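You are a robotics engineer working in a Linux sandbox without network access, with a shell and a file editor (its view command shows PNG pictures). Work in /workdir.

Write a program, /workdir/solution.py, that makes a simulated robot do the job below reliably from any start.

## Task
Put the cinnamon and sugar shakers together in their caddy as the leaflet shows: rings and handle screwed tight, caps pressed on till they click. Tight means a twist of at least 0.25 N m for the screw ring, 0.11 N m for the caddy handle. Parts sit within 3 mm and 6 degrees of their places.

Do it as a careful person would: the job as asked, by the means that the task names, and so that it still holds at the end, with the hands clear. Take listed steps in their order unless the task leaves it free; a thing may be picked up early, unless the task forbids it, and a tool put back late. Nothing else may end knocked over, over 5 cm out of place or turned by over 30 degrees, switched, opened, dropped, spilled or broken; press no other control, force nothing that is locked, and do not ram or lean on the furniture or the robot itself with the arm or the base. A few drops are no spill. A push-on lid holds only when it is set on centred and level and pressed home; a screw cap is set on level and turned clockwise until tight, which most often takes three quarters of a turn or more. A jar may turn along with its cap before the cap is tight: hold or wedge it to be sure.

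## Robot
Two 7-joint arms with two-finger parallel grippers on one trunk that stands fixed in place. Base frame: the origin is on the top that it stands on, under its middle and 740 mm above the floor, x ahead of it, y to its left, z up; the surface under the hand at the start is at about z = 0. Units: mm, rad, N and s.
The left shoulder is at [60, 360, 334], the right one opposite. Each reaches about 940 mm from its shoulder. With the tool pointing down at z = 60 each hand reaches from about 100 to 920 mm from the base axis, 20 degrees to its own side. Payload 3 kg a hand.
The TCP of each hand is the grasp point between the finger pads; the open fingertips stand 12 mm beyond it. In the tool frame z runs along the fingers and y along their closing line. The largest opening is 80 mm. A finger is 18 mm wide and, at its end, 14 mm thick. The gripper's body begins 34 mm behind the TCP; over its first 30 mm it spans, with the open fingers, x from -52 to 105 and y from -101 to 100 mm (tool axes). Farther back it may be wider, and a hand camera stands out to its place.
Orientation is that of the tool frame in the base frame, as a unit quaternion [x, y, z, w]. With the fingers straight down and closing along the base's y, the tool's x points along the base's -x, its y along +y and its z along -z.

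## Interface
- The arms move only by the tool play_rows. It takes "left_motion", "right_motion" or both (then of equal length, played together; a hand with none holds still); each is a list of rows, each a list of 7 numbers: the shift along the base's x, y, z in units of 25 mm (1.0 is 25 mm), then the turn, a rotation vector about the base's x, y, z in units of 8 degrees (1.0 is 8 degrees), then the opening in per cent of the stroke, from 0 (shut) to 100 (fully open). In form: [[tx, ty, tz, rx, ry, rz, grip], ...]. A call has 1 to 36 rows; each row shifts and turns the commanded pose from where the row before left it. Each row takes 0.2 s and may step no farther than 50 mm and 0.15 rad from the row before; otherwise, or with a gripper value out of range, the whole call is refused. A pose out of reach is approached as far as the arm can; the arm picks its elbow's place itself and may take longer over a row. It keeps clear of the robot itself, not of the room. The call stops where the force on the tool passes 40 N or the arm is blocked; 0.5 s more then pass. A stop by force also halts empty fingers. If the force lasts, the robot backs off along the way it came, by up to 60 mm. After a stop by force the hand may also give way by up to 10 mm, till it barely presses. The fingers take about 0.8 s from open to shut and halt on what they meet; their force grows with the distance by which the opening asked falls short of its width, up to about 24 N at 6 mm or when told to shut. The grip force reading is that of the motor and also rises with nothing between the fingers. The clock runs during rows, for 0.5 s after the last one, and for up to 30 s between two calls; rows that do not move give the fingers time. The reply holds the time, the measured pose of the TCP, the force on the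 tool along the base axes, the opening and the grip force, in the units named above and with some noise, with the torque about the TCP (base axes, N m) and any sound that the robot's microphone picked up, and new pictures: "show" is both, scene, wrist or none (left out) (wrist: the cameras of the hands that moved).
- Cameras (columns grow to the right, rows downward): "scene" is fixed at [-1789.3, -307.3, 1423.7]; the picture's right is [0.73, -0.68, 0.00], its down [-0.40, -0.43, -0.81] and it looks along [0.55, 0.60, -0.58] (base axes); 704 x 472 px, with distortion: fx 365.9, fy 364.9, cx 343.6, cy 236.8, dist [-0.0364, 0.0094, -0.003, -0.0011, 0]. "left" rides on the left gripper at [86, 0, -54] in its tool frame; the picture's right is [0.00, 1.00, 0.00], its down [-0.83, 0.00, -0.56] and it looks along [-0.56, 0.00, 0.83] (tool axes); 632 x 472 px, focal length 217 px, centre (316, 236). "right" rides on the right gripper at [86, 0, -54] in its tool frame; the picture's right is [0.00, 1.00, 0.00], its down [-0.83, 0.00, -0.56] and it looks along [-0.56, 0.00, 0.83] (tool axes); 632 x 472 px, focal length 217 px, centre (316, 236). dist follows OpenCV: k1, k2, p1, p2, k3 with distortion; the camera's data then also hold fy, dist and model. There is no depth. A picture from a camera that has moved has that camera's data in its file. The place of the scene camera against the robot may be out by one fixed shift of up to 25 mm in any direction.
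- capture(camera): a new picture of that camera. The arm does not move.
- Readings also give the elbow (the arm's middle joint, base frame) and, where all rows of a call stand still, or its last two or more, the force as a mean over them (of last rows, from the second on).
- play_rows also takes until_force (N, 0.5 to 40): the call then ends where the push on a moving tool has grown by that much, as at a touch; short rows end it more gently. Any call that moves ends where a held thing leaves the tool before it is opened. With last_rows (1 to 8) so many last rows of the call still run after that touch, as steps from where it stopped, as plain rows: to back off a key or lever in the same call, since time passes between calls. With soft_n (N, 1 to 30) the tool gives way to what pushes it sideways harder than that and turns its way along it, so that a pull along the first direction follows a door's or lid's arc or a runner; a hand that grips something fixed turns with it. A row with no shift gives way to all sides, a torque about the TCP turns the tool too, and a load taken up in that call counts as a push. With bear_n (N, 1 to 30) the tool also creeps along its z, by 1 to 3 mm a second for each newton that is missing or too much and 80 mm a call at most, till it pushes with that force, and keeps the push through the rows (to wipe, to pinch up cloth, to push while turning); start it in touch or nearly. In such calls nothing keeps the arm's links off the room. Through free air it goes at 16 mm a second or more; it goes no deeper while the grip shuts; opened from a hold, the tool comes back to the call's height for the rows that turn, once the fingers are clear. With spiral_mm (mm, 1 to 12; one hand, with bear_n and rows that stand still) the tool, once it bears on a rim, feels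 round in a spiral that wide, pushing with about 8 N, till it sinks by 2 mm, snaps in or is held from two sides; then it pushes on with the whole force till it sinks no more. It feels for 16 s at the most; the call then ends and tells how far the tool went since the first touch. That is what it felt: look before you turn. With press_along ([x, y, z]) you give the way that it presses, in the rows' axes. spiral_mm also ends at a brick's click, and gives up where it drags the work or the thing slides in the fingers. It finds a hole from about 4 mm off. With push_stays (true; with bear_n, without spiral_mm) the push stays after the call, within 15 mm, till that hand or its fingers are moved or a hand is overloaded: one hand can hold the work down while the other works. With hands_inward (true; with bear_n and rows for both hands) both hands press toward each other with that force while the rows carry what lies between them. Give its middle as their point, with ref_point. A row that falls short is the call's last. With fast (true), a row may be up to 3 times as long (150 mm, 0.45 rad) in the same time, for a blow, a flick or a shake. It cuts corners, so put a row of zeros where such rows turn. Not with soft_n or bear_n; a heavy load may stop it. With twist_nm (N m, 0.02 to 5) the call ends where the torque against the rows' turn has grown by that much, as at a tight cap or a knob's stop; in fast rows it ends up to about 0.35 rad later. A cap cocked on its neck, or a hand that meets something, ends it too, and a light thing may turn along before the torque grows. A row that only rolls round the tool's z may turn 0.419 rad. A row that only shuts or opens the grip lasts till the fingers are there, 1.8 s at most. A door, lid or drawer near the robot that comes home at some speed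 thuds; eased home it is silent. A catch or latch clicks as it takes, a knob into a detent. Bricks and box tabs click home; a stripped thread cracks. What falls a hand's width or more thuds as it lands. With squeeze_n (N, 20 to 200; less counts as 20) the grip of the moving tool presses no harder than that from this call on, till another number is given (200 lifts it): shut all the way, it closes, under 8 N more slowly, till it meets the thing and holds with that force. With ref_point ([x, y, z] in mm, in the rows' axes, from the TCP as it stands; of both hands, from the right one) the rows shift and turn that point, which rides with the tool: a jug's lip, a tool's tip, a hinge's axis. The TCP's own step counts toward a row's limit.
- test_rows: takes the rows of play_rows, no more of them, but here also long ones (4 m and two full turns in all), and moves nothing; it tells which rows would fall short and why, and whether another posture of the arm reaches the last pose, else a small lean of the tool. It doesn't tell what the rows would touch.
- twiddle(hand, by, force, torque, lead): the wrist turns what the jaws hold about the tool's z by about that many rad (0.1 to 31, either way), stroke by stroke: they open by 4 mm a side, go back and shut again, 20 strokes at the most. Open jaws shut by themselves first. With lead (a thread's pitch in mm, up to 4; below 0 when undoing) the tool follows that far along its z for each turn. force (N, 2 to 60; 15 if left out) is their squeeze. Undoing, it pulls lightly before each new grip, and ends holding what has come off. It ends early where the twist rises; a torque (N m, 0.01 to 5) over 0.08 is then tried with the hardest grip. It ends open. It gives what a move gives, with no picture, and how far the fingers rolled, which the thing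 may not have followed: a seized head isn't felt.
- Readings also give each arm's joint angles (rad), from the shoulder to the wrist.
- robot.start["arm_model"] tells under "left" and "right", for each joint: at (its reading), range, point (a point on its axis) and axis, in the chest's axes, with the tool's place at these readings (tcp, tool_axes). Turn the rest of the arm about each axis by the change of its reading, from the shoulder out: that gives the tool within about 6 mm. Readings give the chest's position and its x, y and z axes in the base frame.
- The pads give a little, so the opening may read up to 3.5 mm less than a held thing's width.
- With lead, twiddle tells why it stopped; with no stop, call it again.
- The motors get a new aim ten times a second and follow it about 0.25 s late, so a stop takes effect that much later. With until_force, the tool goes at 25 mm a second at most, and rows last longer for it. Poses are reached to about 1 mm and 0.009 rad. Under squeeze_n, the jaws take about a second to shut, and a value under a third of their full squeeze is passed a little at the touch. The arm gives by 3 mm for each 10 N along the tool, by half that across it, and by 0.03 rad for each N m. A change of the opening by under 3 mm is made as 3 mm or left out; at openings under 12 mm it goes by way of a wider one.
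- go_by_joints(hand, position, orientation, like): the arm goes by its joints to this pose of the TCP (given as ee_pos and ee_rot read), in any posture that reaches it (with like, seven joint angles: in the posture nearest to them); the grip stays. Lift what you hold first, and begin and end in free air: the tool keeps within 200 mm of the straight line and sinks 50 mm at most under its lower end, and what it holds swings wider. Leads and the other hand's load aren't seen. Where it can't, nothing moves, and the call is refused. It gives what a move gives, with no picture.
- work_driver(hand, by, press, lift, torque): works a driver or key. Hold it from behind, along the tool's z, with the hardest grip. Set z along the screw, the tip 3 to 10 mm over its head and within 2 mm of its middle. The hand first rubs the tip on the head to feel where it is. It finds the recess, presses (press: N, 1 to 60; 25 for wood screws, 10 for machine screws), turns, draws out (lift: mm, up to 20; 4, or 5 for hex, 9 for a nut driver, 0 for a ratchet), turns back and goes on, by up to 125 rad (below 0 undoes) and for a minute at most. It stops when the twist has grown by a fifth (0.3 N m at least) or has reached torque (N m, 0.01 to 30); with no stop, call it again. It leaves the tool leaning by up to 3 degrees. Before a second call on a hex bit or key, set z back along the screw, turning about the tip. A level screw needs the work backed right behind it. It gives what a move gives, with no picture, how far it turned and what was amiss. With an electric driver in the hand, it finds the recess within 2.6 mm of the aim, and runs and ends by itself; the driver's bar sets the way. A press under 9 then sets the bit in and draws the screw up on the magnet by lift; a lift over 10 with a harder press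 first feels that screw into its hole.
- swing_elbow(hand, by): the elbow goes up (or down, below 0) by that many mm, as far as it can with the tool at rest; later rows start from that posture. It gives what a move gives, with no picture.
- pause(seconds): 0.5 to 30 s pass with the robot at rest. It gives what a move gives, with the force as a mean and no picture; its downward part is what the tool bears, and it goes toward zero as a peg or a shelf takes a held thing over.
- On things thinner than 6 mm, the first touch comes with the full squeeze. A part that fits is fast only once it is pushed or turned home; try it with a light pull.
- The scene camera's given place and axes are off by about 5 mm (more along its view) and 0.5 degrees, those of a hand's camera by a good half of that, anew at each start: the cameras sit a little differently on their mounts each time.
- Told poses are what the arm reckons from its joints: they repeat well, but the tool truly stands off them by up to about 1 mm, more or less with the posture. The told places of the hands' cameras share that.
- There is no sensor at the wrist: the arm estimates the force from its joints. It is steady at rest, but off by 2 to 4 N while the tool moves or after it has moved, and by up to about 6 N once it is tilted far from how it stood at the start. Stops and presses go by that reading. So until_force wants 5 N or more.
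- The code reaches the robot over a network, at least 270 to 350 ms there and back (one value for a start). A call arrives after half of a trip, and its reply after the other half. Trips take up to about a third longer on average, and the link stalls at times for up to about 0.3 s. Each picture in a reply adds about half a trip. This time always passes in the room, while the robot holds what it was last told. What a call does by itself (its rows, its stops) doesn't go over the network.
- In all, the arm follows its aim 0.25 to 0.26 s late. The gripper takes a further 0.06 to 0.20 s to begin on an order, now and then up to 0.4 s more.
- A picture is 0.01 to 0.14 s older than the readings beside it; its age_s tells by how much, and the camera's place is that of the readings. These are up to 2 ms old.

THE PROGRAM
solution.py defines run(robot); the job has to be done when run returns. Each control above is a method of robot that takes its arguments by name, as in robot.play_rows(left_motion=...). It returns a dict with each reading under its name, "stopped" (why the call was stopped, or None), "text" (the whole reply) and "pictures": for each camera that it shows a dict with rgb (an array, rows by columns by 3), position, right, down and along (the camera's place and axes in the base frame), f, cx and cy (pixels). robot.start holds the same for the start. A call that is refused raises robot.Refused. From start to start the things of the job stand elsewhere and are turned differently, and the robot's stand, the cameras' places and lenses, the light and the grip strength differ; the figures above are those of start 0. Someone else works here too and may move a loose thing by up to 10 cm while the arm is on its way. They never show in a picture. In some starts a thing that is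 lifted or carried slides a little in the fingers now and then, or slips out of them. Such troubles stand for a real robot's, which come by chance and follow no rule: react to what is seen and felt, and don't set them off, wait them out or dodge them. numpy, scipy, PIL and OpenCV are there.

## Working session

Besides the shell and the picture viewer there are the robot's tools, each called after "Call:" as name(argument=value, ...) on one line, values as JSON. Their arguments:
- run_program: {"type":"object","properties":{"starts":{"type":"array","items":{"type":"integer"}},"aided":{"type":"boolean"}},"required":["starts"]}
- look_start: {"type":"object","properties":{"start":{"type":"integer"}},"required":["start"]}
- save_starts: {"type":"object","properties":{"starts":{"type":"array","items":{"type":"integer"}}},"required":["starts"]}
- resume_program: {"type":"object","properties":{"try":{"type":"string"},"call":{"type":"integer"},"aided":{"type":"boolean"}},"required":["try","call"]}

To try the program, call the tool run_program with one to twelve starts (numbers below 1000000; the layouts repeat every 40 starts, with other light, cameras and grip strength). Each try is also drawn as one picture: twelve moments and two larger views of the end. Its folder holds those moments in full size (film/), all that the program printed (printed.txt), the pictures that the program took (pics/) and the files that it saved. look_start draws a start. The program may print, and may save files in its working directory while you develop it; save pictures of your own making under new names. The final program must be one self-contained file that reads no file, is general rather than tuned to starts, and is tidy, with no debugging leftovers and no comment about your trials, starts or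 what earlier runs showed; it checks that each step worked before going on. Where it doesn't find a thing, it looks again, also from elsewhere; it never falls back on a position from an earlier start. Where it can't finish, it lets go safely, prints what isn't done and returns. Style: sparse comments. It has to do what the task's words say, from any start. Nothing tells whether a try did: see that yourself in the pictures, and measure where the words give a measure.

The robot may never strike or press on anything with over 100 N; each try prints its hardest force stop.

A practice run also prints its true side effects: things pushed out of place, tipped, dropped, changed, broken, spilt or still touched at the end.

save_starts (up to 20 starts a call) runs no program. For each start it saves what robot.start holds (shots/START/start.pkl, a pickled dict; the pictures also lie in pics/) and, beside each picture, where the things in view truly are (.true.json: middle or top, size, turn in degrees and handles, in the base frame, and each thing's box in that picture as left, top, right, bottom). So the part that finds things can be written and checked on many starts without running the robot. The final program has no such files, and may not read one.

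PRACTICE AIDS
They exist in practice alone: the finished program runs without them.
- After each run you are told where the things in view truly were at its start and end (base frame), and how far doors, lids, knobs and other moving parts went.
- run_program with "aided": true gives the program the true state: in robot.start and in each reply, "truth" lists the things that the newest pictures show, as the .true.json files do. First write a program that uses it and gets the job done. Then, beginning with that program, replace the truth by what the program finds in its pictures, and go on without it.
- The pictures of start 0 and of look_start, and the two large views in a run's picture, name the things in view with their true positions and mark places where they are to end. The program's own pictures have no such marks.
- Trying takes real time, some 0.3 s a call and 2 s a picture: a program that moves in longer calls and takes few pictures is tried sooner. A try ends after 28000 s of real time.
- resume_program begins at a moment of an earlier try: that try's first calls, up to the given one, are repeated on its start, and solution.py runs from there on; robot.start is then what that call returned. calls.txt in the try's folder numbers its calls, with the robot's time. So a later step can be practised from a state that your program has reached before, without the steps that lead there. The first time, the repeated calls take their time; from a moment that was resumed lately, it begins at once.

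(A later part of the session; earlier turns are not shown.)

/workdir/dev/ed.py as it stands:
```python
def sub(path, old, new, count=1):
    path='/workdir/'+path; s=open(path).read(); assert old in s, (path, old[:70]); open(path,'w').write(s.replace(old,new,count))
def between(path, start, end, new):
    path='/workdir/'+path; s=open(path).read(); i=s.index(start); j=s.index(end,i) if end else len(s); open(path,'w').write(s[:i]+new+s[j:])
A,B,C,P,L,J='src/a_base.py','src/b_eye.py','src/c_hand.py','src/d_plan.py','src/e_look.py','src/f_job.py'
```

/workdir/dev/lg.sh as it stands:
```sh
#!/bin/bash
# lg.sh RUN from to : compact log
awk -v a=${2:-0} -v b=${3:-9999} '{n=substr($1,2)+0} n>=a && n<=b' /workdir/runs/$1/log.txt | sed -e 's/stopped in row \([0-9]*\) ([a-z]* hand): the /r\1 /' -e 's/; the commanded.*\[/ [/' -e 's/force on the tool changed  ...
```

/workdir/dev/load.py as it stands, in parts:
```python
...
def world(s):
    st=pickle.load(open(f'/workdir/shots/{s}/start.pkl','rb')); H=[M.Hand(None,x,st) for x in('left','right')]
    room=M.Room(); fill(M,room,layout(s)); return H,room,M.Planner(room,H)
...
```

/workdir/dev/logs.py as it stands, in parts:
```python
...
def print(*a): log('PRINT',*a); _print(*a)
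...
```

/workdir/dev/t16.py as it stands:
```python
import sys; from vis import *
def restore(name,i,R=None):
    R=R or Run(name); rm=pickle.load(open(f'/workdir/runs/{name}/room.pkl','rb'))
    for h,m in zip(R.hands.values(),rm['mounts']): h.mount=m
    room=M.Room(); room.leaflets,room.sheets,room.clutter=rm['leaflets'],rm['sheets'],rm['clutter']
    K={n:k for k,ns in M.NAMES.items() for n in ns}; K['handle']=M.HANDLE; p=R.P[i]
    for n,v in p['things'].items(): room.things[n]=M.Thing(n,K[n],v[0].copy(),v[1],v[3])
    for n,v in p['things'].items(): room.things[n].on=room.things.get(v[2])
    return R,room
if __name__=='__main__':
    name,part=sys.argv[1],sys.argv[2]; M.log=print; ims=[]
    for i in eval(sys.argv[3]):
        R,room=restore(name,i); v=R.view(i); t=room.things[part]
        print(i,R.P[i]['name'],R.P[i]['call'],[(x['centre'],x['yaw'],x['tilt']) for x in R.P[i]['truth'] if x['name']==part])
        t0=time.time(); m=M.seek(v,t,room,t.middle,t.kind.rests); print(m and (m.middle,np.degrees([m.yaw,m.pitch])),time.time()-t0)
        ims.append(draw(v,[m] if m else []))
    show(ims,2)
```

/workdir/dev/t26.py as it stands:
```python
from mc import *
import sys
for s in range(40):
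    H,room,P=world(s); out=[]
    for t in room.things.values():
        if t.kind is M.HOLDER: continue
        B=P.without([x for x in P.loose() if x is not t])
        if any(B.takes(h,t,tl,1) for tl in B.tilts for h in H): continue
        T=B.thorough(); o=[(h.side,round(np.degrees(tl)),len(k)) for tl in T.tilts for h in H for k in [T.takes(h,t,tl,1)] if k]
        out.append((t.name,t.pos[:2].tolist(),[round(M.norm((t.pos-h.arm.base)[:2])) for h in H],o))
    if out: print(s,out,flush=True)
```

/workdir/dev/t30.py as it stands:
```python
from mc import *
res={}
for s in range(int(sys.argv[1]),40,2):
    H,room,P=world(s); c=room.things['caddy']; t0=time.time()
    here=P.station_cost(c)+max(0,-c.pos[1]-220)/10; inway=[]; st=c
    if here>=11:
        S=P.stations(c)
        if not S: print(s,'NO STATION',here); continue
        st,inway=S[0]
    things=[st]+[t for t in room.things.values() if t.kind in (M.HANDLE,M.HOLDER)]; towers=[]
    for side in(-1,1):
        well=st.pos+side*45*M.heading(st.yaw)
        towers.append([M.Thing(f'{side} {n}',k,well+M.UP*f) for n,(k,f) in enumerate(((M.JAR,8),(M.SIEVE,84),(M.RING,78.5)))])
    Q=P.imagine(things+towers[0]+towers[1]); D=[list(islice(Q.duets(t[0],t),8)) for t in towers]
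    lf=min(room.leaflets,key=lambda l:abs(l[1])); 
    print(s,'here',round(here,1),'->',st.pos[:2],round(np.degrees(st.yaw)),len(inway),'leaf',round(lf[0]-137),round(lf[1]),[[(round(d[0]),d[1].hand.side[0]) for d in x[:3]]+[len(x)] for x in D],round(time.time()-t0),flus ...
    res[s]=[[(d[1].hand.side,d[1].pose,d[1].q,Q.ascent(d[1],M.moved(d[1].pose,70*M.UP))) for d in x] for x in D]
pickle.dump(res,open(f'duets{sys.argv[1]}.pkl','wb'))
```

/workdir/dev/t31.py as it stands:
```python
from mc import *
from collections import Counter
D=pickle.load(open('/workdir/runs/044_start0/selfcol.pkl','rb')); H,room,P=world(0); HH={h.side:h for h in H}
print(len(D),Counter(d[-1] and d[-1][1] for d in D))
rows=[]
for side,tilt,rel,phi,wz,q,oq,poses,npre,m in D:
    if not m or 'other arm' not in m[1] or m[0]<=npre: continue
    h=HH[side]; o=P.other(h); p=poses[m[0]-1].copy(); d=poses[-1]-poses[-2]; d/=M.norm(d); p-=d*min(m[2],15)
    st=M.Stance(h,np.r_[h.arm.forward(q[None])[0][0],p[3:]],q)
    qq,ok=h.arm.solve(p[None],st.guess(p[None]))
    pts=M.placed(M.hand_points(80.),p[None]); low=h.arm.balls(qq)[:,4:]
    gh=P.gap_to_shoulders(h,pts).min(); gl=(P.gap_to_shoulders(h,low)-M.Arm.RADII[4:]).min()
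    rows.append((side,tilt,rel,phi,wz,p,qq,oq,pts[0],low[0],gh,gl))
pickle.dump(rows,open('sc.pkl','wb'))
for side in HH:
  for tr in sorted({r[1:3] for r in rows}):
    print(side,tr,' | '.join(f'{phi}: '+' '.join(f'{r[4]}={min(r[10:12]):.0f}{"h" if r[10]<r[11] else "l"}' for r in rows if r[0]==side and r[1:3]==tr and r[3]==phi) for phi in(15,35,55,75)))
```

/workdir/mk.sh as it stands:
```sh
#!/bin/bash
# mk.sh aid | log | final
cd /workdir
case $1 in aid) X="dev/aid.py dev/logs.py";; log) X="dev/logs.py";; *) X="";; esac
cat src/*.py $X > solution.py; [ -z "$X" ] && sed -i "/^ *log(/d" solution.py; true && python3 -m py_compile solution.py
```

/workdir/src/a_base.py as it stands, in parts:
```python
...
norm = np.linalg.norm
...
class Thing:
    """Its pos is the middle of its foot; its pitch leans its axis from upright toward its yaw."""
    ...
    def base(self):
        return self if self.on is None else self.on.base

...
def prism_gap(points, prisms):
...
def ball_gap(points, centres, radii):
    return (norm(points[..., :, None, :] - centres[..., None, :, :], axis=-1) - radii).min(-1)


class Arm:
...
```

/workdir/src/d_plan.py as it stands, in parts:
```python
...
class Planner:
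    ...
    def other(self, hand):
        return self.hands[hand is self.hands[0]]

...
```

```bash
cd /workdir/dev && cat > e52.py <<'E'
from ed import *
between(P,'''        shoulder = self.other(hand).arm.base +''','''    def clearance''','''        base = self.other(hand).arm.base
        shoulder = base + np.array([[0, 0, 170], [0, 0, 330], [0, 0, 430], [60, -35, 340]]) * [1, np.sign(base[1]), 1]
        return np.minimum(prism_gap(points, bases), ball_gap(points, shoulder, np.array([92, 132, 128, 110])))

''')
E
python3 e52.py; python3 t31.py | grep "83, 135\|45, 150\|(0, 0)\|-35"; python3 - <<'E'
from mc import *
for s in range(40):
    H,room,P=world(s)
    miss=[k for k in('handle','caddy') if k not in room.things]
    if miss or len(room.things)<11: print(s,miss,len(room.things),end='; ')
E
```

```text
left (-35, -20) 15: 220=-12l 300=-24l 380=-49l 460=-40l 540=-25h | 35: 220=-20l 300=-17l 380=-31l 460=-36h 540=-28h | 55: 220=-29l 300=-35l 380=-43l 460=-41l 540=-34h | 75: 300=-50l 380=-78h 460=-39h 540=-43h
left (0, 0) 15: 380=-67l 460=-31h 540=-30h | 35: 300=-37l 380=-35h 460=-42h 540=-33h | 55: 380=-79h 460=-40h 540=-34h | 75: 380=-71h 460=-40h 540=-38h
left (45, 150) 15: 220=-12l 300=-5l 380=-22l 460=-27l 540=-11l | 35: 220=-18l 300=-15l 380=-23l 460=-32l 540=-12l | 55: 220=-25l 300=-26l 380=-37l 460=-44l 540=-20l | 75: 220=-46l 300=-47l 380=-56h 460=-32l 540=-30l
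left (83, 135) 15: 220=-44l 300=-35l 380=-29l 460=-19l 540=-30l | 35: 220=-67l 300=-4l 380=-1l 460=-17l 540=-5l | 55: 220=-71l 300=-15l 380=-13l 460=-26l 540=-10l | 75: 220=-75l 300=-36l 380=-36l 460=-41l 540=-17l
left (83, 175) 15: 220=-76l 300=-4l 380=1l 460=-16l 540=-2l | 35: 220=-76l 300=-15l 380=-10l 460=-26l 540=-11l | 55: 220=-86l 300=-48l 380=-39l 460=-44l 540=-24l | 75: 220=-81l 300=-62h 380=-58h 460=-62l 540=-35l
right (-35, -20) 15: 220=-16l 300=-30l 380=-45l 460=-44l 540=-27h | 35: 220=-18l 300=-15l 380=-29l 460=-34h 540=-26h | 55: 220=-22l 300=-20l 380=-34l 460=-31l 540=-23h | 75: 300=-35l 380=-66h 460=-35h 540=-29h
right (0, 0) 15: 380=-57l 460=-34h 540=-33h | 35: 300=-35l 380=-32h 460=-32h 540=-25h | 55: 300=-34l 380=-72h 460=-34h 540=-30h | 75: 380=-61h 460=-26h 540=-27h
right (45, 150) 15: 220=-16l 300=-10l 380=-29l 460=-23l 540=-11l | 35: 220=-14l 300=-9l 380=-19l 460=-30l 540=-10l | 55: 220=-17l 300=-15l 380=-27l 460=-40l 540=-18l | 75: 220=-46l 300=-34l 380=-44h 460=-26l 540=-29l
right (83, 135) 15: 220=-44l 300=-36l 380=-25l 460=-12l 540=-30l | 35: 220=-53l 300=-1l 380=-0l 460=-15l 540=-3l | 55: 220=-78l 300=-7l 380=-7l 460=-22l 540=-9l | 75: 220=-75l 300=-26l 380=-22l 460=-35l 540=-18l
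right (83, 175) 15: 220=-68l 300=-6l 380=-2l 460=-16l 540=-0l | 35: 220=-82l 300=-10l 380=-7l 460=-22l 540=-9l | 55: 220=-80l 300=-34l 380=-27l 460=-42l 540=-24l | 75: 220=-84l 300=-61h 380=-57h 460=-61l 540=-35l
8 ['handle'] 7; 9 [] 10; 10 [] 9; 11 [] 10; 12 [] 10; 14 [] 10; 18 ['handle'] 8; 20 [] 9; 21 [] 10; 25 [] 10; 27 [] 10; 29 [] 9; 32 [] 10; 33 [] 10; 37 [] 10; 39 [] 10; 
```

```bash
cd /workdir/dev && cat > t32.py <<'E'
from mc import *
from scipy.optimize import minimize
rows=pickle.load(open('sc.pkl','rb'))
P_=[];R_=[]
for side,tilt,rel,phi,wz,p,qq,oq,pts,low,gh,gl in rows:
    s=-1 if side=='left' else 1
    x=(np.vstack([pts[::2],low])-[60,360*s,0])*[1,s,1]; P_.append(x); R_.append(np.r_[np.zeros(len(pts[::2])),M.Arm.RADII[4:]])
P_=np.array(P_);R_=np.array(R_)
def gaps(v):
    v=v.reshape(-1,4); return ((M.norm(P_[:,:,None]-v[:,:3],axis=-1)-v[:,3]).min(2)-R_).min(1)
def f(v): g=gaps(v); return np.mean(np.where(g>2,12*(g-2),2-g))
for v0 in ([0,0,170,92,0,0,330,110,0,0,430,120,70,-35,340,90],):
    r=minimize(f,np.array(v0,float),method='Powell',options=dict(maxfev=2500)); g=gaps(r.x); print(r.x.reshape(-1,4).round(),g.mean(),g.max(),np.percentile(g,[10,50,90]))
for v in ([0,0,170,92,0,0,330,140,0,0,430,128],[0,0,170,92,0,0,330,132,0,0,430,128,60,-35,340,110],[0,0,170,92,0,0,330,112,0,0,440,128,80,-45,340,82]):
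    g=gaps(np.array(v,float)); print(g.mean(),g.max(),np.percentile(g,[10,50,90]))
E
python3 t32.py
```

```text
[[-32.   0. 170.  92.]
 [ -3.   0. 330. 109.]
 [ 14.  21. 453. 111.]
 [ 81. -33. 343.  89.]] -18.664546680253064 9.894654190851014 [-47.14 -15.94   0.32]
-13.725615412682446 39.166869186235175 [-40.93 -13.38  17.42]
-32.79724259923313 1.0262215354553632 [-61.25 -30.06 -10.2 ]
-24.65047828210192 8.644288227418059 [-51.77 -21.68  -2.53]
```

```bash
cd /workdir/dev && cat > e53.py <<'E'
from ed import *
sub(P,'[[0, 0, 170], [0, 0, 330], [0, 0, 430], [60, -35, 340]]','[[0, 0, 170], [0, 0, 330], [15, 20, 450], [80, -35, 342]]')
sub(P,'[92, 132, 128, 110]','[92, 110, 112, 90]')
sub('dev/t30.py',"c=room.things['caddy'];","c=room.things['caddy']; room.things.setdefault('handle',M.Thing('handle',M.HANDLE,np.array([170.,228,5])));")
sub('dev/t30.py',"range(int(sys.argv[1]),40,2)","eval(sys.argv[2])")
E
python3 e53.py; export OMP_NUM_THREADS=1 OPENBLAS_NUM_THREADS=1; (python3 t30.py 0 "list(range(8,24,2))+[17,19,23,31]" > o0.txt 2>&1 &  python3 t30.py 1 "list(range(24,40,2))+[1,15,37]" > o1.txt 2>&1; wait); sort -n o0.txt o1.txt | sed 's/np.float64//g'; python3 t26.py
```

```text
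1 here inf -> [ 340. -120.] 80 0 leaf 413 28 [[(8, 'l'), (8, 'l'), (8, 'r'), 6], [(8, 'r'), (9, 'r'), (10, 'l'), 7]] 14
8 here inf -> [ 320. -100.] 60 0 leaf 500 64 [[(6, 'r'), (6, 'r'), (7, 'r'), 6], [(6, 'r'), (8, 'l'), (8, 'r'), 7]] 14
10 here inf -> [260. -60.] 40 0 leaf 369 89 [[(12, 'r'), (12, 'r'), (14, 'r'), 5], [(6, 'r'), (7, 'r'), (7, 'r'), 5]] 23
12 here inf -> [ 340. -100.] 60 0 leaf 463 -134 [[(9, 'r'), (10, 'r'), (11, 'l'), 4], [(6, 'r'), (7, 'r'), (7, 'r'), 8]] 23
14 here 9.2 -> [269.   0.] -93 0 leaf 509 25 [[(8, 'r'), (9, 'r'), (12, 'r'), 4], [(9, 'l'), (9, 'l'), (14, 'l'), 3]] 4
15 here 10.3 -> [ 280. -103.] -100 0 leaf 506 -105 [[(10, 'r'), (10, 'r'), (11, 'l'), 6], [(7, 'r'), (8, 'r'), (9, 'r'), 8]] 4
16 here inf -> [ 380. -180.] 60 0 leaf 481 -92 [[(7, 'l'), (8, 'l'), (8, 'l'), 8], [(7, 'r'), (7, 'r'), (9, 'r'), 5]] 18
17 here inf -> [460. 280.] 80 0 leaf 432 -58 [[(8, 'r'), (9, 'r'), (9, 'r'), 3], [(8, 'l'), (8, 'l'), (10, 'l'), 4]] 25
18 here inf -> [ 420. -220.] 40 0 leaf 442 159 [[(7, 'r'), (7, 'r'), (7, 'r'), 8], [(7, 'r'), (8, 'r'), (11, 'r'), 3]] 25
19 here 10.7 -> [293. -18.] -100 0 leaf 485 -28 [[(10, 'l'), (11, 'l'), (11, 'r'), 3], [(9, 'r'), (11, 'r'), (11, 'l'), 5]] 4
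20 here inf -> [380.  20.] 100 0 leaf 458 90 [[(9, 'l'), (9, 'l'), (11, 'l'), 6], [(7, 'l'), (7, 'r'), (7, 'r'), 7]] 29
22 here inf -> [460. 340.] 160 0 leaf 435 -76 [[(6, 'l'), (6, 'l'), 2], [(7, 'l'), (7, 'l'), (8, 'l'), 7]] 16
23 here inf -> [ 260. -100.] 80 0 leaf 498 -162 [[(8, 'r'), (8, 'r'), (8, 'r'), 5], [(8, 'r'), (9, 'l'), (9, 'r'), 3]] 20
24 here inf -> [400.  40.] 100 0 leaf 493 -56 [[(7, 'l'), (7, 'l'), (8, 'r'), 8], [(6, 'r'), (7, 'l'), (7, 'r'), 8]] 10
26 here inf -> [420. -80.] 100 0 leaf 502 289 [[(6, 'l'), (7, 'l'), (7, 'l'), 8], [(7, 'l'), (7, 'l'), (7, 'l'), 8]] 10
28 here 14.2 -> [340. -60.] 80 0 leaf 492 -112 [[(6, 'l'), (7, 'l'), (8, 'l'), 8], [(6, 'l'), (7, 'r'), (7, 'l'), 8]] 16
30 here inf -> [320.   0.] 40 1 leaf 499 -79 [[(8, 'r'), (8, 'r'), (11, 'l'), 5], [(5, 'r'), (6, 'r'), (7, 'r'), 6]] 28
31 here inf -> [300. 180.] 100 0 leaf 526 -280 [[(6, 'l'), (6, 'l'), (7, 'l'), 8], [(8, 'l'), (13, 'l'), (13, 'l'), 5]] 36
32 here inf -> [340.   0.] 120 0 leaf 511 45 [[(6, 'l'), (7, 'l'), (7, 'l'), 5], [(7, 'l'), (7, 'l'), (9, 'l'), 8]] 16
34 here 14.4 -> [320. -40.] 60 0 leaf 485 44 [[(6, 'r'), (7, 'r'), (8, 'r'), 8], [(6, 'r'), (7, 'r'), (8, 'r'), 6]] 9
36 here inf -> [360.  20.] 100 0 leaf 500 -99 [[(7, 'r'), (7, 'r'), (9, 'r'), 8], [(6, 'r'), (7, 'l'), (7, 'r'), 8]] 13
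37 here 9.1 -> [292. -10.] -90 0 leaf 520 37 [[(7, 'l'), (9, 'l'), (9, 'l'), 7], [(7, 'r'), (9, 'r'), (11, 'r'), 7]] 5
38 here inf -> [320.  20.] 120 0 leaf 500 -166 [[(6, 'l'), (6, 'l'), (7, 'l'), 7], [(6, 'l'), (7, 'l'), (7, 'l'), 6]] 11
1 [('brown cap', [99.0, 39.0], [323, 401], [])]
5 [('gold sieve', [229.0, 274.0], [190, 656], [('right', 8, 1), ('right', -12, 8), ('right', 15, 5), ('right', -22, 3), ('right', 22, 3), ('left', 45, 1)])]
6 [('ring 1', [140.0, -252.0], [617, 134], [('left', -22, 14), ('left', 45, 9), ('right', 45, 17)])]
12 [('caddy', [159.0, 4.0], [369, 377], [])]
15 [('white cap', [180.0, 239.0], [171, 611], [('right', -12, 7)])]
16 [('ring 1', [131.0, -453.0], [816, 117], [])]
17 [('ring 2', [21.0, 160.0], [204, 522], [('right', 15, 2), ('right', 30, 1), ('left', 38, 2), ('right', 38, 4), ('left', 45, 4), ('right', 45, 4)])]
20 [('sugar shaker', [64.0, 234.0], [126, 594], [('left', 60, 4), ('left', 75, 1)])]
```

```bash
cd /workdir && ./mk.sh log
```

```text
(no output)
```

Call:
run_program(starts=[170,172,176,177,174,175,181,182,183,166], aided=true)

```text
start 170: the program ran to its end; ended at 1118 s after 469 calls; force stops 0; side effects: none; picture: runs/045_start170/film.png
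truly, at the start (base frame, mm): shaker caddy middle [238.0, -55.0, 19.0], turned -13.0 degrees; cinnamon shaker middle [373.0, -289.0, 41.0], turned 109.0 degrees; gold sieve middle [289.0, 269.0, 12.0], turned -155.0 degrees; sugar shaker middle [245.0, 60.0, 41.0], turned -79.0 degrees; silver sieve middle [275.0, 187.0, 12.0], turned -141.0 degrees; screw ring middle [221.0, -196.0, 7.0], turned -102.0 degrees; brown cap middle [93.0, -156.0, 8.0], turned 67.0 degrees; screw ring middle [116.0, 90.0, 7.0], turned 145.0 degrees; white cap middle [75.0, 214.0, 8.0], turned 1.0 degrees; leaflet middle [466.0, 85.0, 133.0], turned -85.0 degrees; handle holder middle [193.0, 274.0, 15.0], turned -53.0 degrees
truly, at the end (base frame, mm): shaker caddy middle [259.0, -64.0, 19.0], turned 26.0 degrees; cinnamon shaker middle [219.0, -83.0, 49.0], turned -91.0 degrees; sugar shaker middle [299.0, -46.0, 49.0], turned 81.0 degrees; screw ring middle [219.0, -83.0, 86.0], turned -117.0 degrees; brown cap middle [219.0, -83.0, 103.0], turned 56.0 degrees; screw ring middle [299.0, -46.0, 86.0], turned 178.0 degrees; white cap middle [299.0, -45.0, 103.0], turned 13.0 degrees; caddy handle middle [259.0, -64.0, 98.0], turned 161.0 degrees; leaflet middle [523.0, -780.0, 133.0], turned -90.0 degrees; fruit dish middle [217.0, -1030.0, 6.0], turned -90.0 degrees
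The shakers stand assembled in their caddy.

start 172: the program ran to its end; ended at 1045 s after 454 calls; force stops 0; side effects: none; picture: runs/045_start172/film.png
truly, at the start (base frame, mm): shaker caddy middle [159.0, 4.0, 19.0], turned 177.0 degrees; cinnamon shaker middle [272.0, -332.0, 41.0], turned -150.0 degrees; gold sieve middle [225.0, -191.0, 12.0], turned -1.0 degrees; sugar shaker middle [318.0, 48.0, 41.0], turned -124.0 degrees; silver sieve middle [113.0, -199.0, 12.0], turned -9.0 degrees; brown cap middle [258.0, -454.0, 8.0], turned -134.0 degrees; screw ring middle [71.0, 120.0, 7.0], turned 30.0 degrees; white cap middle [217.0, -108.0, 8.0], turned -56.0 degrees; caddy handle middle [252.0, 198.0, 77.0], turned 91.0 degrees; leaflet middle [560.0, -135.0, 133.0], turned -88.0 degrees; candied cherry middle [323.0, -645.0, 14.0], turned 20.0 degrees; candied cherry middle [267.0, -648.0, 14.0], turned -1.0 degrees; candied orange middle [324.0, -713.0, 12.0], turned -15.0 degrees; fruit dish middle [267.0, -680.0, 6.0], turned -90.0 degrees; candied pumpkin strip middle [269.0, -712.0, 11.0], turned 9.0 degrees
truly, at the end (base frame, mm): shaker caddy middle [378.0, -101.0, 19.0], turned -101.0 degrees; cinnamon shaker middle [387.0, -57.0, 49.0], turned -175.0 degrees; sugar shaker middle [370.0, -143.0, 49.0], turned 40.0 degrees; screw ring middle [370.0, -143.0, 86.0], turned 145.0 degrees; brown cap middle [387.0, -56.0, 103.0], turned -65.0 degrees; screw ring middle [387.0, -57.0, 86.0], turned 14.0 degrees; white cap middle [370.0, -144.0, 103.0], turned -44.0 degrees; caddy handle middle [378.0, -101.0, 98.0], turned 57.0 degrees; leaflet middle [573.0, -930.0, 133.0], turned -90.0 degrees; candied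 orange middle [324.0, -713.0, 12.0], turned -15.0 degrees; candied pumpkin strip middle [269.0, -712.0, 11.0], turned 9.0 degrees
The shakers stand assembled in their caddy.

start 176: the program ran to its end; ended at 1309 s after 596 calls; force stops 0; side effects: none; picture: runs/045_start176/film.png
truly, at the start (base frame, mm): shaker caddy middle [360.0, -409.0, 19.0], turned -80.0 degrees; cinnamon shaker middle [239.0, -44.0, 41.0], turned 8.0 degrees; gold sieve middle [382.0, 49.0, 12.0], turned 149.0 degrees; sugar shaker middle [107.0, 101.0, 41.0], turned 45.0 degrees; silver sieve middle [191.0, -276.0, 12.0], turned 48.0 degrees; screw ring middle [131.0, -453.0, 7.0], turned 80.0 degrees; brown cap middle [396.0, -38.0, 8.0], turned 15.0 degrees; screw ring middle [228.0, 81.0, 7.0], turned 153.0 degrees; white cap middle [293.0, -138.0, 8.0], turned -64.0 degrees; caddy handle middle [316.0, 218.0, 77.0], turned 125.0 degrees; leaflet middle [578.0, -95.0, 133.0], turned -86.0 degrees; candied cherry middle [317.0, -598.0, 14.0], turned -1.0 degrees; candied cherry middle [373.0, -595.0, 14.0], turned 20.0 degrees; candied orange middle [261.0, -597.0, 12.0], turned 18.0 degrees; fruit dish middle [317.0, -630.0, 6.0], turned -90.0 degrees; candied pumpkin strip middle [319.0, -662.0, 11.0], turned 9.0 degrees
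truly, at the end (base frame, mm): shaker caddy middle [359.0, -198.0, 19.0], turned -115.0 degrees; cinnamon shaker middle [378.0, -158.0, 49.0], turned -158.0 degrees; sugar shaker middle [342.0, -238.0, 49.0], turned -166.0 degrees; screw ring middle [378.0, -158.0, 86.0], turned -147.0 degrees; brown cap middle [379.0, -158.0, 103.0], turned 10.0 degrees; screw ring middle [342.0, -238.0, 86.0], turned 112.0 degrees; white cap middle [342.0, -238.0, 103.0], turned -59.0 degrees; caddy handle middle [359.0, -198.0, 98.0], turned 97.0 degrees
Trying again with the caddy: it slipped out of the fingers
Trying again with the first ring: it slipped out of the fingers
Trying again with the first ring: it slipped out of the fingers
The shakers stand assembled in their caddy.

start 177: the program ran to its end; ended at 1020 s after 457 calls; force stops 0; side effects: none; picture: runs/045_start177/film.png
truly, at the start (base frame, mm): shaker caddy middle [198.0, -136.0, 19.0], turned 21.0 degrees; cinnamon shaker middle [286.0, 75.0, 41.0], turned -8.0 degrees; gold sieve middle [295.0, 199.0, 12.0], turned -50.0 degrees; sugar shaker middle [347.0, 344.0, 41.0], turned -102.0 degrees; screw ring middle [360.0, -87.0, 7.0], turned 96.0 degrees; brown cap middle [365.0, -166.0, 8.0], turned 172.0 degrees; screw ring middle [21.0, 160.0, 7.0], turned 7.0 degrees; white cap middle [108.0, 194.0, 8.0], turned 81.0 degrees; leaflet middle [529.0, -56.0, 133.0], turned -93.0 degrees; candied orange middle [324.0, -513.0, 12.0], turned -15.0 degrees; candied cherry middle [267.0, -449.0, 14.0], turned -1.0 degrees
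truly, at the end (base frame, mm): shaker caddy middle [340.0, 58.0, 19.0], turned 80.0 degrees; cinnamon shaker middle [332.0, 14.0, 49.0], turned 165.0 degrees; sugar shaker middle [348.0, 101.0, 49.0], turned 148.0 degrees; screw ring middle [348.0, 101.0, 86.0], turned 156.0 degrees; brown cap middle [332.0, 14.0, 103.0], turned 165.0 degrees; screw ring middle [332.0, 14.0, 86.0], turned -177.0 degrees; white cap middle [347.0, 101.0, 103.0], turned 129.0 degrees; caddy handle middle [336.0, 73.0, 31.0], turned -112.0 degrees; fruit dish middle [267.0, -980.0, 6.0], turned -90.0 degrees; candied orange middle [268.0, -1014.0, 12.0], turned 21.0 degrees
Not finished: the handle could not be brought to its place

start 174: the program ran to its end; ended at 1168 s after 506 calls; force stops 0; side effects: none; picture: runs/045_start174/film.png
truly, at the start (base frame, mm): shaker caddy middle [269.0, 0.0, 19.0], turned -93.0 degrees; cinnamon shaker middle [206.0, -238.0, 41.0], turned 175.0 degrees; gold sieve middle [78.0, 212.0, 12.0], turned -74.0 degrees; sugar shaker middle [290.0, 187.0, 41.0], turned 27.0 degrees; silver sieve middle [166.0, -32.0, 12.0], turned -146.0 degrees; screw ring middle [305.0, -171.0, 7.0], turned -70.0 degrees; brown cap middle [392.0, -173.0, 8.0], turned -179.0 degrees; screw ring middle [395.0, 37.0, 7.0], turned -122.0 degrees; white cap middle [424.0, 139.0, 8.0], turned -95.0 degrees; caddy handle middle [321.0, 355.0, 77.0], turned 95.0 degrees; leaflet middle [606.0, 26.0, 133.0], turned -92.0 degrees; handle holder middle [321.0, 355.0, 15.0], turned -85.0 degrees
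truly, at the end (base frame, mm): shaker caddy middle [267.0, 0.0, 19.0], turned -93.0 degrees; cinnamon shaker middle [269.0, 45.0, 49.0], turned -106.0 degrees; sugar shaker middle [263.0, -43.0, 49.0], turned -161.0 degrees; screw ring middle [269.0, 45.0, 86.0], turned -67.0 degrees; brown cap middle [270.0, 45.0, 103.0], turned -146.0 degrees; screw ring middle [263.0, -43.0, 86.0], turned -143.0 degrees; white cap middle [264.0, -43.0, 103.0], turned -126.0 degrees; caddy handle middle [267.0, 0.0, 98.0], turned 162.0 degrees; fruit dish middle [317.0, -1030.0, 6.0], turned -90.0 degrees; candied orange middle [319.0, -1064.0, 12.0], turned 21.0 degrees
The shakers stand assembled in their caddy.

start 175: the program ran to its end; ended at 1222 s after 477 calls; force stops 0; side effects: none; picture: runs/045_start175/film.png
truly, at the start (base frame, mm): shaker caddy middle [280.0, -103.0, 19.0], turned -100.0 degrees; cinnamon shaker middle [178.0, -22.0, 41.0], turned -98.0 degrees; gold sieve middle [397.0, 180.0, 12.0], turned 117.0 degrees; sugar shaker middle [354.0, 46.0, 41.0], turned 18.0 degrees; silver sieve middle [262.0, -284.0, 12.0], turned 121.0 degrees; screw ring middle [441.0, -137.0, 7.0], turned -85.0 degrees; screw ring middle [263.0, 95.0, 7.0], turned 52.0 degrees; caddy handle middle [283.0, 201.0, 77.0], turned 72.0 degrees; leaflet middle [603.0, -106.0, 133.0], turned -89.0 degrees; handle holder middle [283.0, 201.0, 15.0], turned -108.0 degrees
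truly, at the end (base frame, mm): shaker caddy middle [279.0, -102.0, 19.0], turned -99.0 degrees; cinnamon shaker middle [284.0, -58.0, 49.0], turned 91.0 degrees; sugar shaker middle [271.0, -147.0, 49.0], turned 176.0 degrees; screw ring middle [284.0, -58.0, 86.0], turned -114.0 degrees; brown cap middle [285.0, -58.0, 103.0], turned 142.0 degrees; screw ring middle [271.0, -147.0, 86.0], turned 26.0 degrees; white cap middle [271.0, -147.0, 103.0], turned 40.0 degrees; caddy handle middle [311.0, -113.0, 32.0], turned 72.0 degrees
Not finished: the handle could not be brought to its place

start 181: the program ran to its end; ended at 354 s after 175 calls; force stops 0; side effects: none; picture: runs/045_start181/film.png
truly, at the start (base frame, mm): shaker caddy middle [321.0, 175.0, 19.0], turned -154.0 degrees; cinnamon shaker middle [256.0, 25.0, 41.0], turned -124.0 degrees; gold sieve middle [232.0, -113.0, 12.0], turned -105.0 degrees; sugar shaker middle [73.0, 108.0, 41.0], turned -129.0 degrees; silver sieve middle [358.0, -308.0, 12.0], turned 6.0 degrees; screw ring middle [322.0, -131.0, 7.0], turned -8.0 degrees; brown cap middle [172.0, -23.0, 8.0], turned 38.0 degrees; screw ring middle [158.0, 121.0, 7.0], turned 102.0 degrees; white cap middle [457.0, 297.0, 8.0], turned -100.0 degrees; caddy handle middle [225.0, 331.0, 77.0], turned 66.0 degrees; leaflet middle [554.0, -33.0, 133.0], turned -88.0 degrees; handle holder middle [225.0, 331.0, 15.0], turned -114.0 degrees
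truly, at the end (base frame, mm): shaker caddy middle [361.0, 61.0, 19.0], turned -80.0 degrees; cinnamon shaker middle [353.0, 105.0, 49.0], turned -129.0 degrees; gold sieve middle [353.0, 105.0, 96.0], turned -76.0 degrees; sugar shaker middle [370.0, 16.0, 49.0], turned 178.0 degrees; silver sieve middle [369.0, 16.0, 96.0], turned 39.0 degrees; screw ring middle [353.0, 105.0, 91.0], turned 13.0 degrees; brown cap middle [172.0, -23.0, 8.0], turned 38.0 degrees; screw ring middle [158.0, 121.0, 7.0], turned 102.0 degrees; white cap middle [457.0, 297.0, 8.0], turned -100.0 degrees; caddy handle middle [225.0, 331.0, 77.0], turned 66.0 degrees; fruit dish middle [267.0, -980.0, 6.0], turned -90.0 degrees; candied orange middle [268.0, -1014.0, 12.0], turned 21.0 degrees
Trying again: no hand can get at the first ring
Trying again: no hand can get at the first ring
Not finished: no hand can get at the first ring

start 182: the program ran to its end; ended at 865 s after 439 calls; force stops 0; side effects: pressed on walls with the arm or base; picture: runs/045_start182/film.png
truly, at the start (base frame, mm): shaker caddy middle [153.0, -39.0, 19.0], turned 52.0 degrees; cinnamon shaker middle [305.0, -422.0, 41.0], turned -65.0 degrees; gold sieve middle [152.0, 120.0, 12.0], turned 92.0 degrees; sugar shaker middle [343.0, 95.0, 41.0], turned 53.0 degrees; silver sieve middle [164.0, -212.0, 12.0], turned 175.0 degrees; screw ring middle [210.0, -347.0, 7.0], turned -62.0 degrees; brown cap middle [278.0, -144.0, 8.0], turned -73.0 degrees; screw ring middle [233.0, 129.0, 7.0], turned -63.0 degrees; white cap middle [361.0, 12.0, 8.0], turned -69.0 degrees; caddy handle middle [261.0, 224.0, 77.0], turned 94.0 degrees; leaflet middle [532.0, -74.0, 133.0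], turned -93.0 degrees; handle holder middle [261.0, 224.0, 15.0], turned -86.0 degrees; candied cherry middle [323.0, -545.0, 14.0], turned 20.0 degrees
truly, at the end (base frame, mm): shaker caddy middle [441.0, 356.0, 19.0], turned 165.0 degrees; cinnamon shaker middle [484.0, 345.0, 49.0], turned -42.0 degrees; gold sieve middle [483.0, 345.0, 95.0], turned -103.0 degrees; sugar shaker middle [399.0, 368.0, 49.0], turned -112.0 degrees; silver sieve middle [399.0, 369.0, 95.0], turned -6.0 degrees; screw ring middle [484.0, 345.0, 86.0], turned -26.0 degrees; brown cap middle [278.0, -144.0, 8.0], turned -73.0 degrees; screw ring middle [399.0, 368.0, 86.0], turned -67.0 degrees; white cap middle [361.0, 12.0, 8.0], turned -69.0 degrees; caddy handle middle [261.0, 224.0, 77.0], turned 94.0 degrees; leaflet middle [573.0, -830.0, 133.0], turned -90.0 degrees
Trying again with the second ring: it slipped out of the fingers
Trying again: the right hand did not arrive: stopped in row 1 (left hand): the arm was blocked (forearm on something outside); the commanded pose is now the measured one
Trying again: the left hand did not arrive: stopped in row 7 (left hand): the arm was blocked; the commanded pose is now the measured one
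Not finished: the left hand did not arrive: stopped in row 7 (left hand): the arm was blocked (forearm on something outside); the commanded pose is now the measured one

start 183: the program ran to its end; ended at 1000 s after 448 calls; force stops 0; side effects: none; picture: runs/045_start183/film.png
truly, at the start (base frame, mm): shaker caddy middle [210.0, -57.0, 19.0], turned -146.0 degrees; cinnamon shaker middle [334.0, -412.0, 41.0], turned -84.0 degrees; gold sieve middle [144.0, -183.0, 12.0], turned -31.0 degrees; sugar shaker middle [431.0, -79.0, 41.0], turned 19.0 degrees; silver sieve middle [327.0, -197.0, 12.0], turned 142.0 degrees; screw ring middle [336.0, -322.0, 7.0], turned 53.0 degrees; brown cap middle [401.0, -399.0, 8.0], turned -89.0 degrees; screw ring middle [359.0, 60.0, 7.0], turned -79.0 degrees; caddy handle middle [362.0, 142.0, 77.0], turned 86.0 degrees; leaflet middle [596.0, -163.0, 133.0], turned -88.0 degrees; candied cherry middle [373.0, -595.0, 14.0], turned 20.0 degrees; candied cherry middle [317.0, -598.0, 14.0], turned -1.0 degrees; candied orange middle [374.0, -663.0, 12.0], turned -15.0 degrees; fruit dish middle [317.0, -630.0, 6.0], turned -90.0 degrees; candied orange middle [261.0, -597.0, 12.0], turned 18.0 degrees; candied pumpkin strip middle [319.0, -662.0, 11.0], turned 9.0 degrees
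truly, at the end (base frame, mm): shaker caddy middle [299.0, -80.0, 19.0], turned -125.0 degrees; cinnamon shaker middle [325.0, -44.0, 49.0], turned 123.0 degrees; sugar shaker middle [274.0, -117.0, 49.0], turned 161.0 degrees; screw ring middle [325.0, -44.0, 86.0], turned 56.0 degrees; brown cap middle [325.0, -44.0, 103.0], turned -36.0 degrees; screw ring middle [274.0, -117.0, 86.0], turned -115.0 degrees; white cap middle [274.0, -117.0, 103.0], turned 142.0 degrees; caddy handle middle [299.0, -80.0, 98.0], turned 56.0 degrees
The shakers stand assembled in their caddy.

start 166: the program ran to its end; ended at 944 s after 434 calls; force stops 0; side effects: none; picture: runs/045_start166/film.png
truly, at the start (base frame, mm): shaker caddy middle [180.0, -34.0, 19.0], turned 33.0 degrees; cinnamon shaker middle [427.0, -235.0, 41.0], turned 163.0 degrees; gold sieve middle [294.0, -154.0, 12.0], turned 87.0 degrees; sugar shaker middle [325.0, 108.0, 41.0], turned 72.0 degrees; silver sieve middle [211.0, -171.0, 12.0], turned 48.0 degrees; screw ring middle [140.0, -252.0, 7.0], turned 0.0 degrees; brown cap middle [232.0, -246.0, 8.0], turned -7.0 degrees; screw ring middle [432.0, 141.0, 7.0], turned -17.0 degrees; white cap middle [423.0, 241.0, 8.0], turned -157.0 degrees; caddy handle middle [373.0, 334.0, 77.0], turned 113.0 degrees; leaflet middle [598.0, -55.0, 133.0], turned -92.0 degrees; candied cherry middle [373.0, -495.0, 14.0], turned 20.0 degrees; candied orange middle [374.0, -563.0, 12.0], turned -15.0 degrees; candied cherry middle [317.0, -498.0, 14.0], turned -1.0 degrees; fruit dish middle [317.0, -530.0, 6.0], turned -90.0 degrees; candied pumpkin strip middle [319.0, -562.0, 11.0], turned 9.0 degrees
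truly, at the end (base frame, mm): shaker caddy middle [379.0, -40.0, 19.0], turned 79.0 degrees; cinnamon shaker middle [371.0, -84.0, 49.0], turned -13.0 degrees; sugar shaker middle [387.0, 4.0, 49.0], turned -120.0 degrees; screw ring middle [371.0, -84.0, 86.0], turned -11.0 degrees; brown cap middle [370.0, -84.0, 103.0], turned 27.0 degrees; screw ring middle [387.0, 4.0, 86.0], turned -26.0 degrees; white cap middle [386.0, 4.0, 103.0], turned -168.0 degrees; caddy handle middle [344.0, -30.0, 32.0], turned 71.0 degrees; fruit dish middle [317.0, -1030.0, 6.0], turned -90.0 degrees; candied orange middle [319.0, -1064.0, 12.0], turned 21.0 degrees
Trying again with the silver sieve: it finds no seat on the sugar shaker
Not finished: the handle could not be brought to its place
```

```bash
cd /workdir; for s in 177 175 166 170 172 174 176 183; do echo == $s; n=$(grep "DELIVER handle" runs/045_start$s/log.txt | head -1 | sed 's/\[\([0-9]*\)\].*/\1/'); dev/lg.sh 045_start$s $n 999 150 | grep -v "play_rows.*touch \[\]\|pinpoint?\|seek\|more\|released\|twiddle" | head -24; done
```

```text
== 177
[420] DELIVER handle left:[340. 59. 139.] y-77 t45 handle 
[423] load handle 0.61 [0.53 0.01]
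[423] pinpoint caddy 0.7 [339.38 56.99 0. ]
[423] true handle [350. 20. 143.] err [ 0.4 -0.5 -0.5] tilt 1 dyaw 0
[425] SLIP_OVER_STUD handle 
[426] touch [-0.48 -0.36 0.7 ]
[429] pinpoint handle 0.2 [345.41 65.94 30. ]
[429] FOLLOW caddy 
[429] pinpoint caddy 0.59 [339.65 57.51 0. ]
[429] pinpoint handle 0.19 [343.86 66.46 30. ]
[429] OFF handle [321. 78. 5.] err [ 18.6 -20.5 25. ] tilt 83 dyaw 0
[429] OVERLOOK [339.65 57.51 101.5 ]
[429] TAKE_STANCE right:[340. 58. 205.] y71 t0 
[437] pinpoint handle 0.4 [333.18 50.09 30. ]
[437] FOLLOW caddy [339.65 57.51 101.5 ]
[437] pinpoint caddy 0.59 [339.68 57.56 0. ]
[437] pinpoint handle 0.4 [333.17 50.11 30. ]
[437] FOLLOW handle [339.65 57.51 101.5 ] 
[437] CLEAR_FOR handle handle 
[437] DRAG_OUT handle
[437] TAKE_STANCE right:[236. 102. 43.] y174 t20 
[442] FOLLOW handle 
[442] pinpoint handle 0.48 [255.19 99.6 37.95]
[442] OFF handle [321. 78. 5.] err [-65.8 21.6 33. ] tilt 83 dyaw 0
== 175
[377] DELIVER handle right:[ 280. -101. 142.] y95 t0 handle 
[380] load handle 0.57 [-0.02 -0.55]
[380] pinpoint caddy 0.75 [ 277.84 -101.72 0. ]
[380] true handle [278. -61. 143.] err [-0.6 -0.4 -1.1] tilt 0 dyaw 0
[382] SLIP_OVER_STUD handle 
[383] touch [ 0.27 -0.03 1.1 ]
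[386] pinpoint handle 0.36 [ 283.84 -107.57 30. ]
[386] FOLLOW caddy 
[386] pinpoint caddy 0.59 [ 277.81 -102.13 0. ]
[386] pinpoint handle 0.36 [ 284.69 -106.79 30. ]
[386] OFF handle [ 311. -113. 1.] err [-33.2 10.9 29. ] tilt 81 dyaw 0
[386] OVERLOOK [ 277.81 -102.13 101.5 ]
[386] TAKE_STANCE left:[ 278. -102. 205.] y-80 t0 
[394] pinpoint handle 0.27 [268.46 -95.97 30. ]
[394] FOLLOW caddy [ 277.81 -102.13 101.5 ]
[394] pinpoint caddy 0.55 [ 277.79 -102.22 0. ]
[394] pinpoint handle 0.26 [268.49 -96.39 30. ]
[394] FOLLOW handle [ 277.81 -102.13 101.5 ] 
[394] CLEAR_FOR handle handle 
[394] DRAG_OUT handle
[394] TAKE_STANCE left:[ 416. -129. 17.] y-179 t0 
[399] FOLLOW handle 
[399] pinpoint handle 0.25 [ 390.15 -116.8 5.82]
[399] FOLLOW handle 
== 166
[414] DELIVER handle right:[380. -39. 142.] y210 t0 handle 
[417] load handle 0.63 [-0.01 -0.49]
[417] pinpoint caddy 0.64 [378.2 -39.46 -0. ]
[417] true handle [345. -59. 144.] err [-0.1 -0.2 -1.2] tilt 0 dyaw 0
[419] SLIP_OVER_STUD handle 
[420] touch [-0.17 -0.19 1.5 ]
[423] pinpoint handle 0.13 [369.25 -48.35 30. ]
[423] FOLLOW caddy 
[423] pinpoint caddy 0.54 [378.13 -40.26 -0. ]
[423] pinpoint handle 0.14 [369.22 -46.17 30. ]
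[423] OFF handle [347. -26. -2.] err [ 31.1 -14.3 32. ] tilt 106 dyaw 0
[423] OVERLOOK [378.13 -40.26 101.5 ]
[423] TAKE_STANCE left:[378. -40. 205.] y-37 t0 
[431] pinpoint handle 0.24 [372.14 -35.88 30. ]
[431] FOLLOW caddy [378.13 -40.26 101.5 ]
[431] pinpoint caddy 0.56 [378.28 -39.79 -0. ]
[431] pinpoint handle 0.25 [372.16 -35.8 30. ]
[431] FOLLOW handle [378.13 -40.26 101.5 ] 
[431] CLEAR_FOR handle handle 
[431] DRAG_OUT handle
[431] PRINT Not finished: the handle could not be brought to its place
[431] RECOVER
[434] cpu 156.59082166599998 MB 266
== 170
[430] DELIVER handle left:[259. -62. 138.] y10 t45 handle 
[433] load handle 0.15 [ 0.52 -8.49]
[433] pinpoint caddy 0.73 [259.12 -62.69 0. ]
[433] true handle [297. -55. 144.] err [ 0.6 -0.2 -0.7] tilt 1 dyaw 0
[435] SLIP_OVER_STUD handle 
[436] touch [ 1.26 -0.21 4.2 ]
[437] touch [ 1.16 -0.11 4.2 ]
[439] touch [ 0.06 -0.21 -0.2 ]
[442] pinpoint handle 0.65 [259.08 -63.49 30. ]
[442] true handle [259. -64. 30.] err [0.1 0.5 0. ] tilt 0 dyaw 0
[442] SCREW_HANDLE handle
[442] TAKE_STANCE left:[259. -63. 161.] y-110 t0 
[447] pinpoint handle 0.77 [258.98 -63.21 30. ]
[447] true handle [259. -64. 30.] err [-0. 0.8 0. ] tilt 0 dyaw 0
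[466] pinpoint handle 0.78 [258.77 -63.3 25.5 ]
[466] OFF caddy [259. -64. 0.] err [0.1 1.3 0. ] tilt 0 dyaw 13
[466] OFF cinnamon shaker [219. -83. 8.] err [ 5.1 -7.9 0. ] tilt 0 dyaw 0
[466] OFF gold sieve [219. -83. 84.] err [ 5.1 -7.9 0. ] tilt 0 dyaw 0
[466] OFF sugar shaker [299. -46. 8.] err [-4.8 11.5 0. ] tilt 0 dyaw 0
[466] OFF silver sieve [299. -45. 84.] err [-4.8 10.5 0. ] tilt 0 dyaw 0
[466] OFF first ring [219. -83. 79.] err [ 5.1 -7.9 -0.5] tilt 0 dyaw 0
[466] OFF brown cap [219. -83. 95.] err [ 5.1 -7.9 1. ] tilt 0 dyaw 0
[466] OFF second ring [299. -46. 79.] err [-4.8 11.5 -0.5] tilt 0 dyaw 0
[466] OFF white cap [299. -45. 95.] err [-4.8 10.5 1. ] tilt 0 dyaw 0
== 172
[404] DELIVER handle right:[380. -99. 142.] y69 t0 handle 
[407] load handle 0.56 [-0.02 -0.06]
[407] pinpoint caddy 0.71 [377.93 -99.81 0. ]
[407] true handle [393. -60. 142.] err [ 0.2 -0.7 0.3] tilt 0 dyaw 0
[409] SLIP_OVER_STUD handle 
[410] touch [0.39 0.6 4.9 ]
[411] touch [-0.01 0.4 4.9 ]
[413] touch [0.69 0.2 5.3 ]
[415] touch [-0.16 0.15 5.6 ]
[417] touch [0.24 0.25 5.4 ]
[419] touch [-0.41 -0.4 5.7 ]
[421] touch [0.14 0.45 5.3 ]
[423] touch [ 0.34 -0.75 5.4 ]
[425] touch [-0.71 -0.2 -0.4 ]
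[428] pinpoint handle 0.69 [ 377.59 -101.24 30. ]
[428] true handle [ 378. -101. 30.] err [-0.4 -0.2 0. ] tilt 0 dyaw 0
[428] SCREW_HANDLE handle
[428] TAKE_STANCE right:[ 378. -101. 161.] y84 t0 
[433] pinpoint handle 0.72 [ 377.97 -101.25 30. ]
[433] true handle [ 378. -101. 30.] err [-0. -0.2 0. ] tilt 0 dyaw 0
[451] pinpoint handle 0.71 [ 377.95 -100.42 25.5 ]
[451] true handle [ 378. -101. 26.] err [-0.1 0.6 -0.5] tilt 0 dyaw 0
[451] PRINT The shakers stand assembled in their caddy.
[454] cpu 70.71974665900001 MB 270
== 174
[441] DELIVER handle right:[266. 1. 142.] y45 t30 handle 
[444] load handle 0.25 [0.01 0.5 ]
[444] pinpoint caddy 0.59 [266.78 3.2 -0. ]
[444] true handle [295. 31. 143.] err [-0.8 -0.4 -0.4] tilt 3 dyaw 0
[446] SLIP_OVER_STUD handle 
[447] touch [-0.53 0.05 3.9 ]
[448] touch [-0.23 0.15 3.9 ]
[450] touch [-0.13 -0.55 5.7 ]
[452] touch [-0.48 0.3 5.5 ]
[454] touch [1.02 0.5 5.6 ]
[456] touch [-0.33 -0.65 5.7 ]
[458] touch [-0.28 0.1 5.7 ]
[460] touch [0.12 0.2 5.6 ]
[462] touch [-0.03 0.05 -0.1 ]
[465] pinpoint handle 0.49 [266.9 1.89 30. ]
[465] true handle [267. 1. 30.] err [-0.1 0.9 0. ] tilt 0 dyaw 0
[465] SCREW_HANDLE handle
[465] TAKE_STANCE right:[267. 2. 161.] y105 t0 
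[470] pinpoint handle 0.62 [266.87 0.9 30. ]
[470] true handle [267. 1. 30.] err [-0.1 -0.1 0. ] tilt 0 dyaw 0
[496] pinpoint handle 0.67 [266.15 0.92 25.5 ]
[496] true handle [267. 0. 26.] err [-0.9 0.9 -0.5] tilt 0 dyaw 0
[496] PRINT The shakers stand assembled in their caddy.
[499] cpu 76.321347455 MB 271
== 176
[552] DELIVER handle right:[ 360. -199. 142.] y103 t0 handle 
[555] load handle 0.49 [ 0.02 -0.93]
[555] pinpoint caddy 0.56 [ 359.85 -198.57 -0. ]
[555] true handle [ 350. -158. 143.] err [-0.2 0.4 -0.5] tilt 0 dyaw 0
[557] SLIP_OVER_STUD handle 
[558] touch [ 0.05 -0.05 1.2 ]
[561] pinpoint handle 0.61 [ 359.24 -198.5 30. ]
[561] true handle [ 360. -198. 30.] err [-0.8 -0.5 0. ] tilt 0 dyaw 0
[561] SCREW_HANDLE handle
[561] TAKE_STANCE right:[ 359. -198. 161.] y73 t0 
[566] pinpoint handle 0.61 [ 359.21 -198.56 30. ]
[566] true handle [ 360. -198. 30.] err [-0.8 -0.6 0. ] tilt 0 dyaw 0
[585] pinpoint handle 0.57 [ 359.32 -197.9 25.5 ]
[585] OFF caddy [ 359. -198. 0.] err [ 0.8 -0.6 -0. ] tilt 0 dyaw -5
[585] OFF cinnamon shaker [ 378. -158. 8.] err [ 4.2 -1.5 0. ] tilt 0 dyaw 0
[585] OFF sugar shaker [ 342. -238. 8.] err [-4.5 0.4 -0. ] tilt 0 dyaw 0
[585] OFF silver sieve [ 342. -238. 84.] err [-4.5 0.4 0. ] tilt 0 dyaw 0
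[585] OFF first ring [ 378. -158. 79.] err [ 4.2 -1.5 -0.5] tilt 0 dyaw 0
[585] OFF brown cap [ 379. -158. 95.] err [ 3.2 -1.5 1. ] tilt 0 dyaw 0
[585] OFF second ring [ 342. -238. 79.] err [-4.5 0.4 -0.5] tilt 0 dyaw 0
[585] OFF white cap [ 342. -238. 95.] err [-4.5 0.4 1. ] tilt 0 dyaw 0
[585] true handle [ 359. -198. 26.] err [ 0.3 0.1 -0.5] tilt 0 dyaw 0
[585] PRINT The shakers stand assembled in their caddy.
[588] cpu 105.02210394000001 MB 272
== 183
[411] DELIVER handle left:[300. -80. 142.] y-31 t0 handle 
[414] load handle 0.61 [-0.01 0.47]
[414] pinpoint caddy 0.71 [299.99 -79.71 0. ]
[414] true handle [ 334. -100. 143.] err [ 0.2 -0.2 0.7] tilt 0 dyaw 0
[416] SLIP_OVER_STUD handle 
[417] touch [-0.8 -0.48 -1.33]
[420] pinpoint handle 0.72 [300.3 -79.95 30. ]
[420] true handle [300. -79. 30.] err [ 0.3 -1. 0. ] tilt 0 dyaw 0
[420] SCREW_HANDLE handle
[420] TAKE_STANCE left:[300. -80. 161.] y-106 t0 
[425] pinpoint handle 0.64 [299.97 -79.67 30. ]
[425] true handle [300. -79. 30.] err [-0. -0.7 0. ] tilt 0 dyaw 0
[445] pinpoint handle 0.66 [299.52 -80.13 25.5 ]
[445] OFF cinnamon shaker [325. -44. 8.] err [-2.2 3.1 0. ] tilt 0 dyaw 0
[445] OFF gold sieve [325. -44. 84.] err [-2.2 3.1 0. ] tilt 0 dyaw 0
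[445] OFF sugar shaker [ 274. -117. 8.] err [ 3.2 -1.5 0. ] tilt 0 dyaw 0
[445] OFF silver sieve [ 274. -117. 84.] err [ 3.2 -1.5 0. ] tilt 0 dyaw 0
[445] OFF first ring [325. -44. 79.] err [-2.2 3.1 -0.5] tilt 0 dyaw 0
[445] OFF brown cap [325. -44. 95.] err [-2.2 3.1 1. ] tilt 0 dyaw 0
[445] OFF second ring [ 274. -117. 79.] err [ 3.2 -1.5 -0.5] tilt 0 dyaw 0
[445] OFF white cap [ 274. -117. 95.] err [ 3.2 -1.5 1. ] tilt 0 dyaw 0
[445] true handle [299. -80. 26.] err [ 0.5 -0.1 -0.5] tilt 0 dyaw 0
[445] PRINT The shakers stand assembled in their caddy.
[448] cpu 65.337805836 MB 272
```

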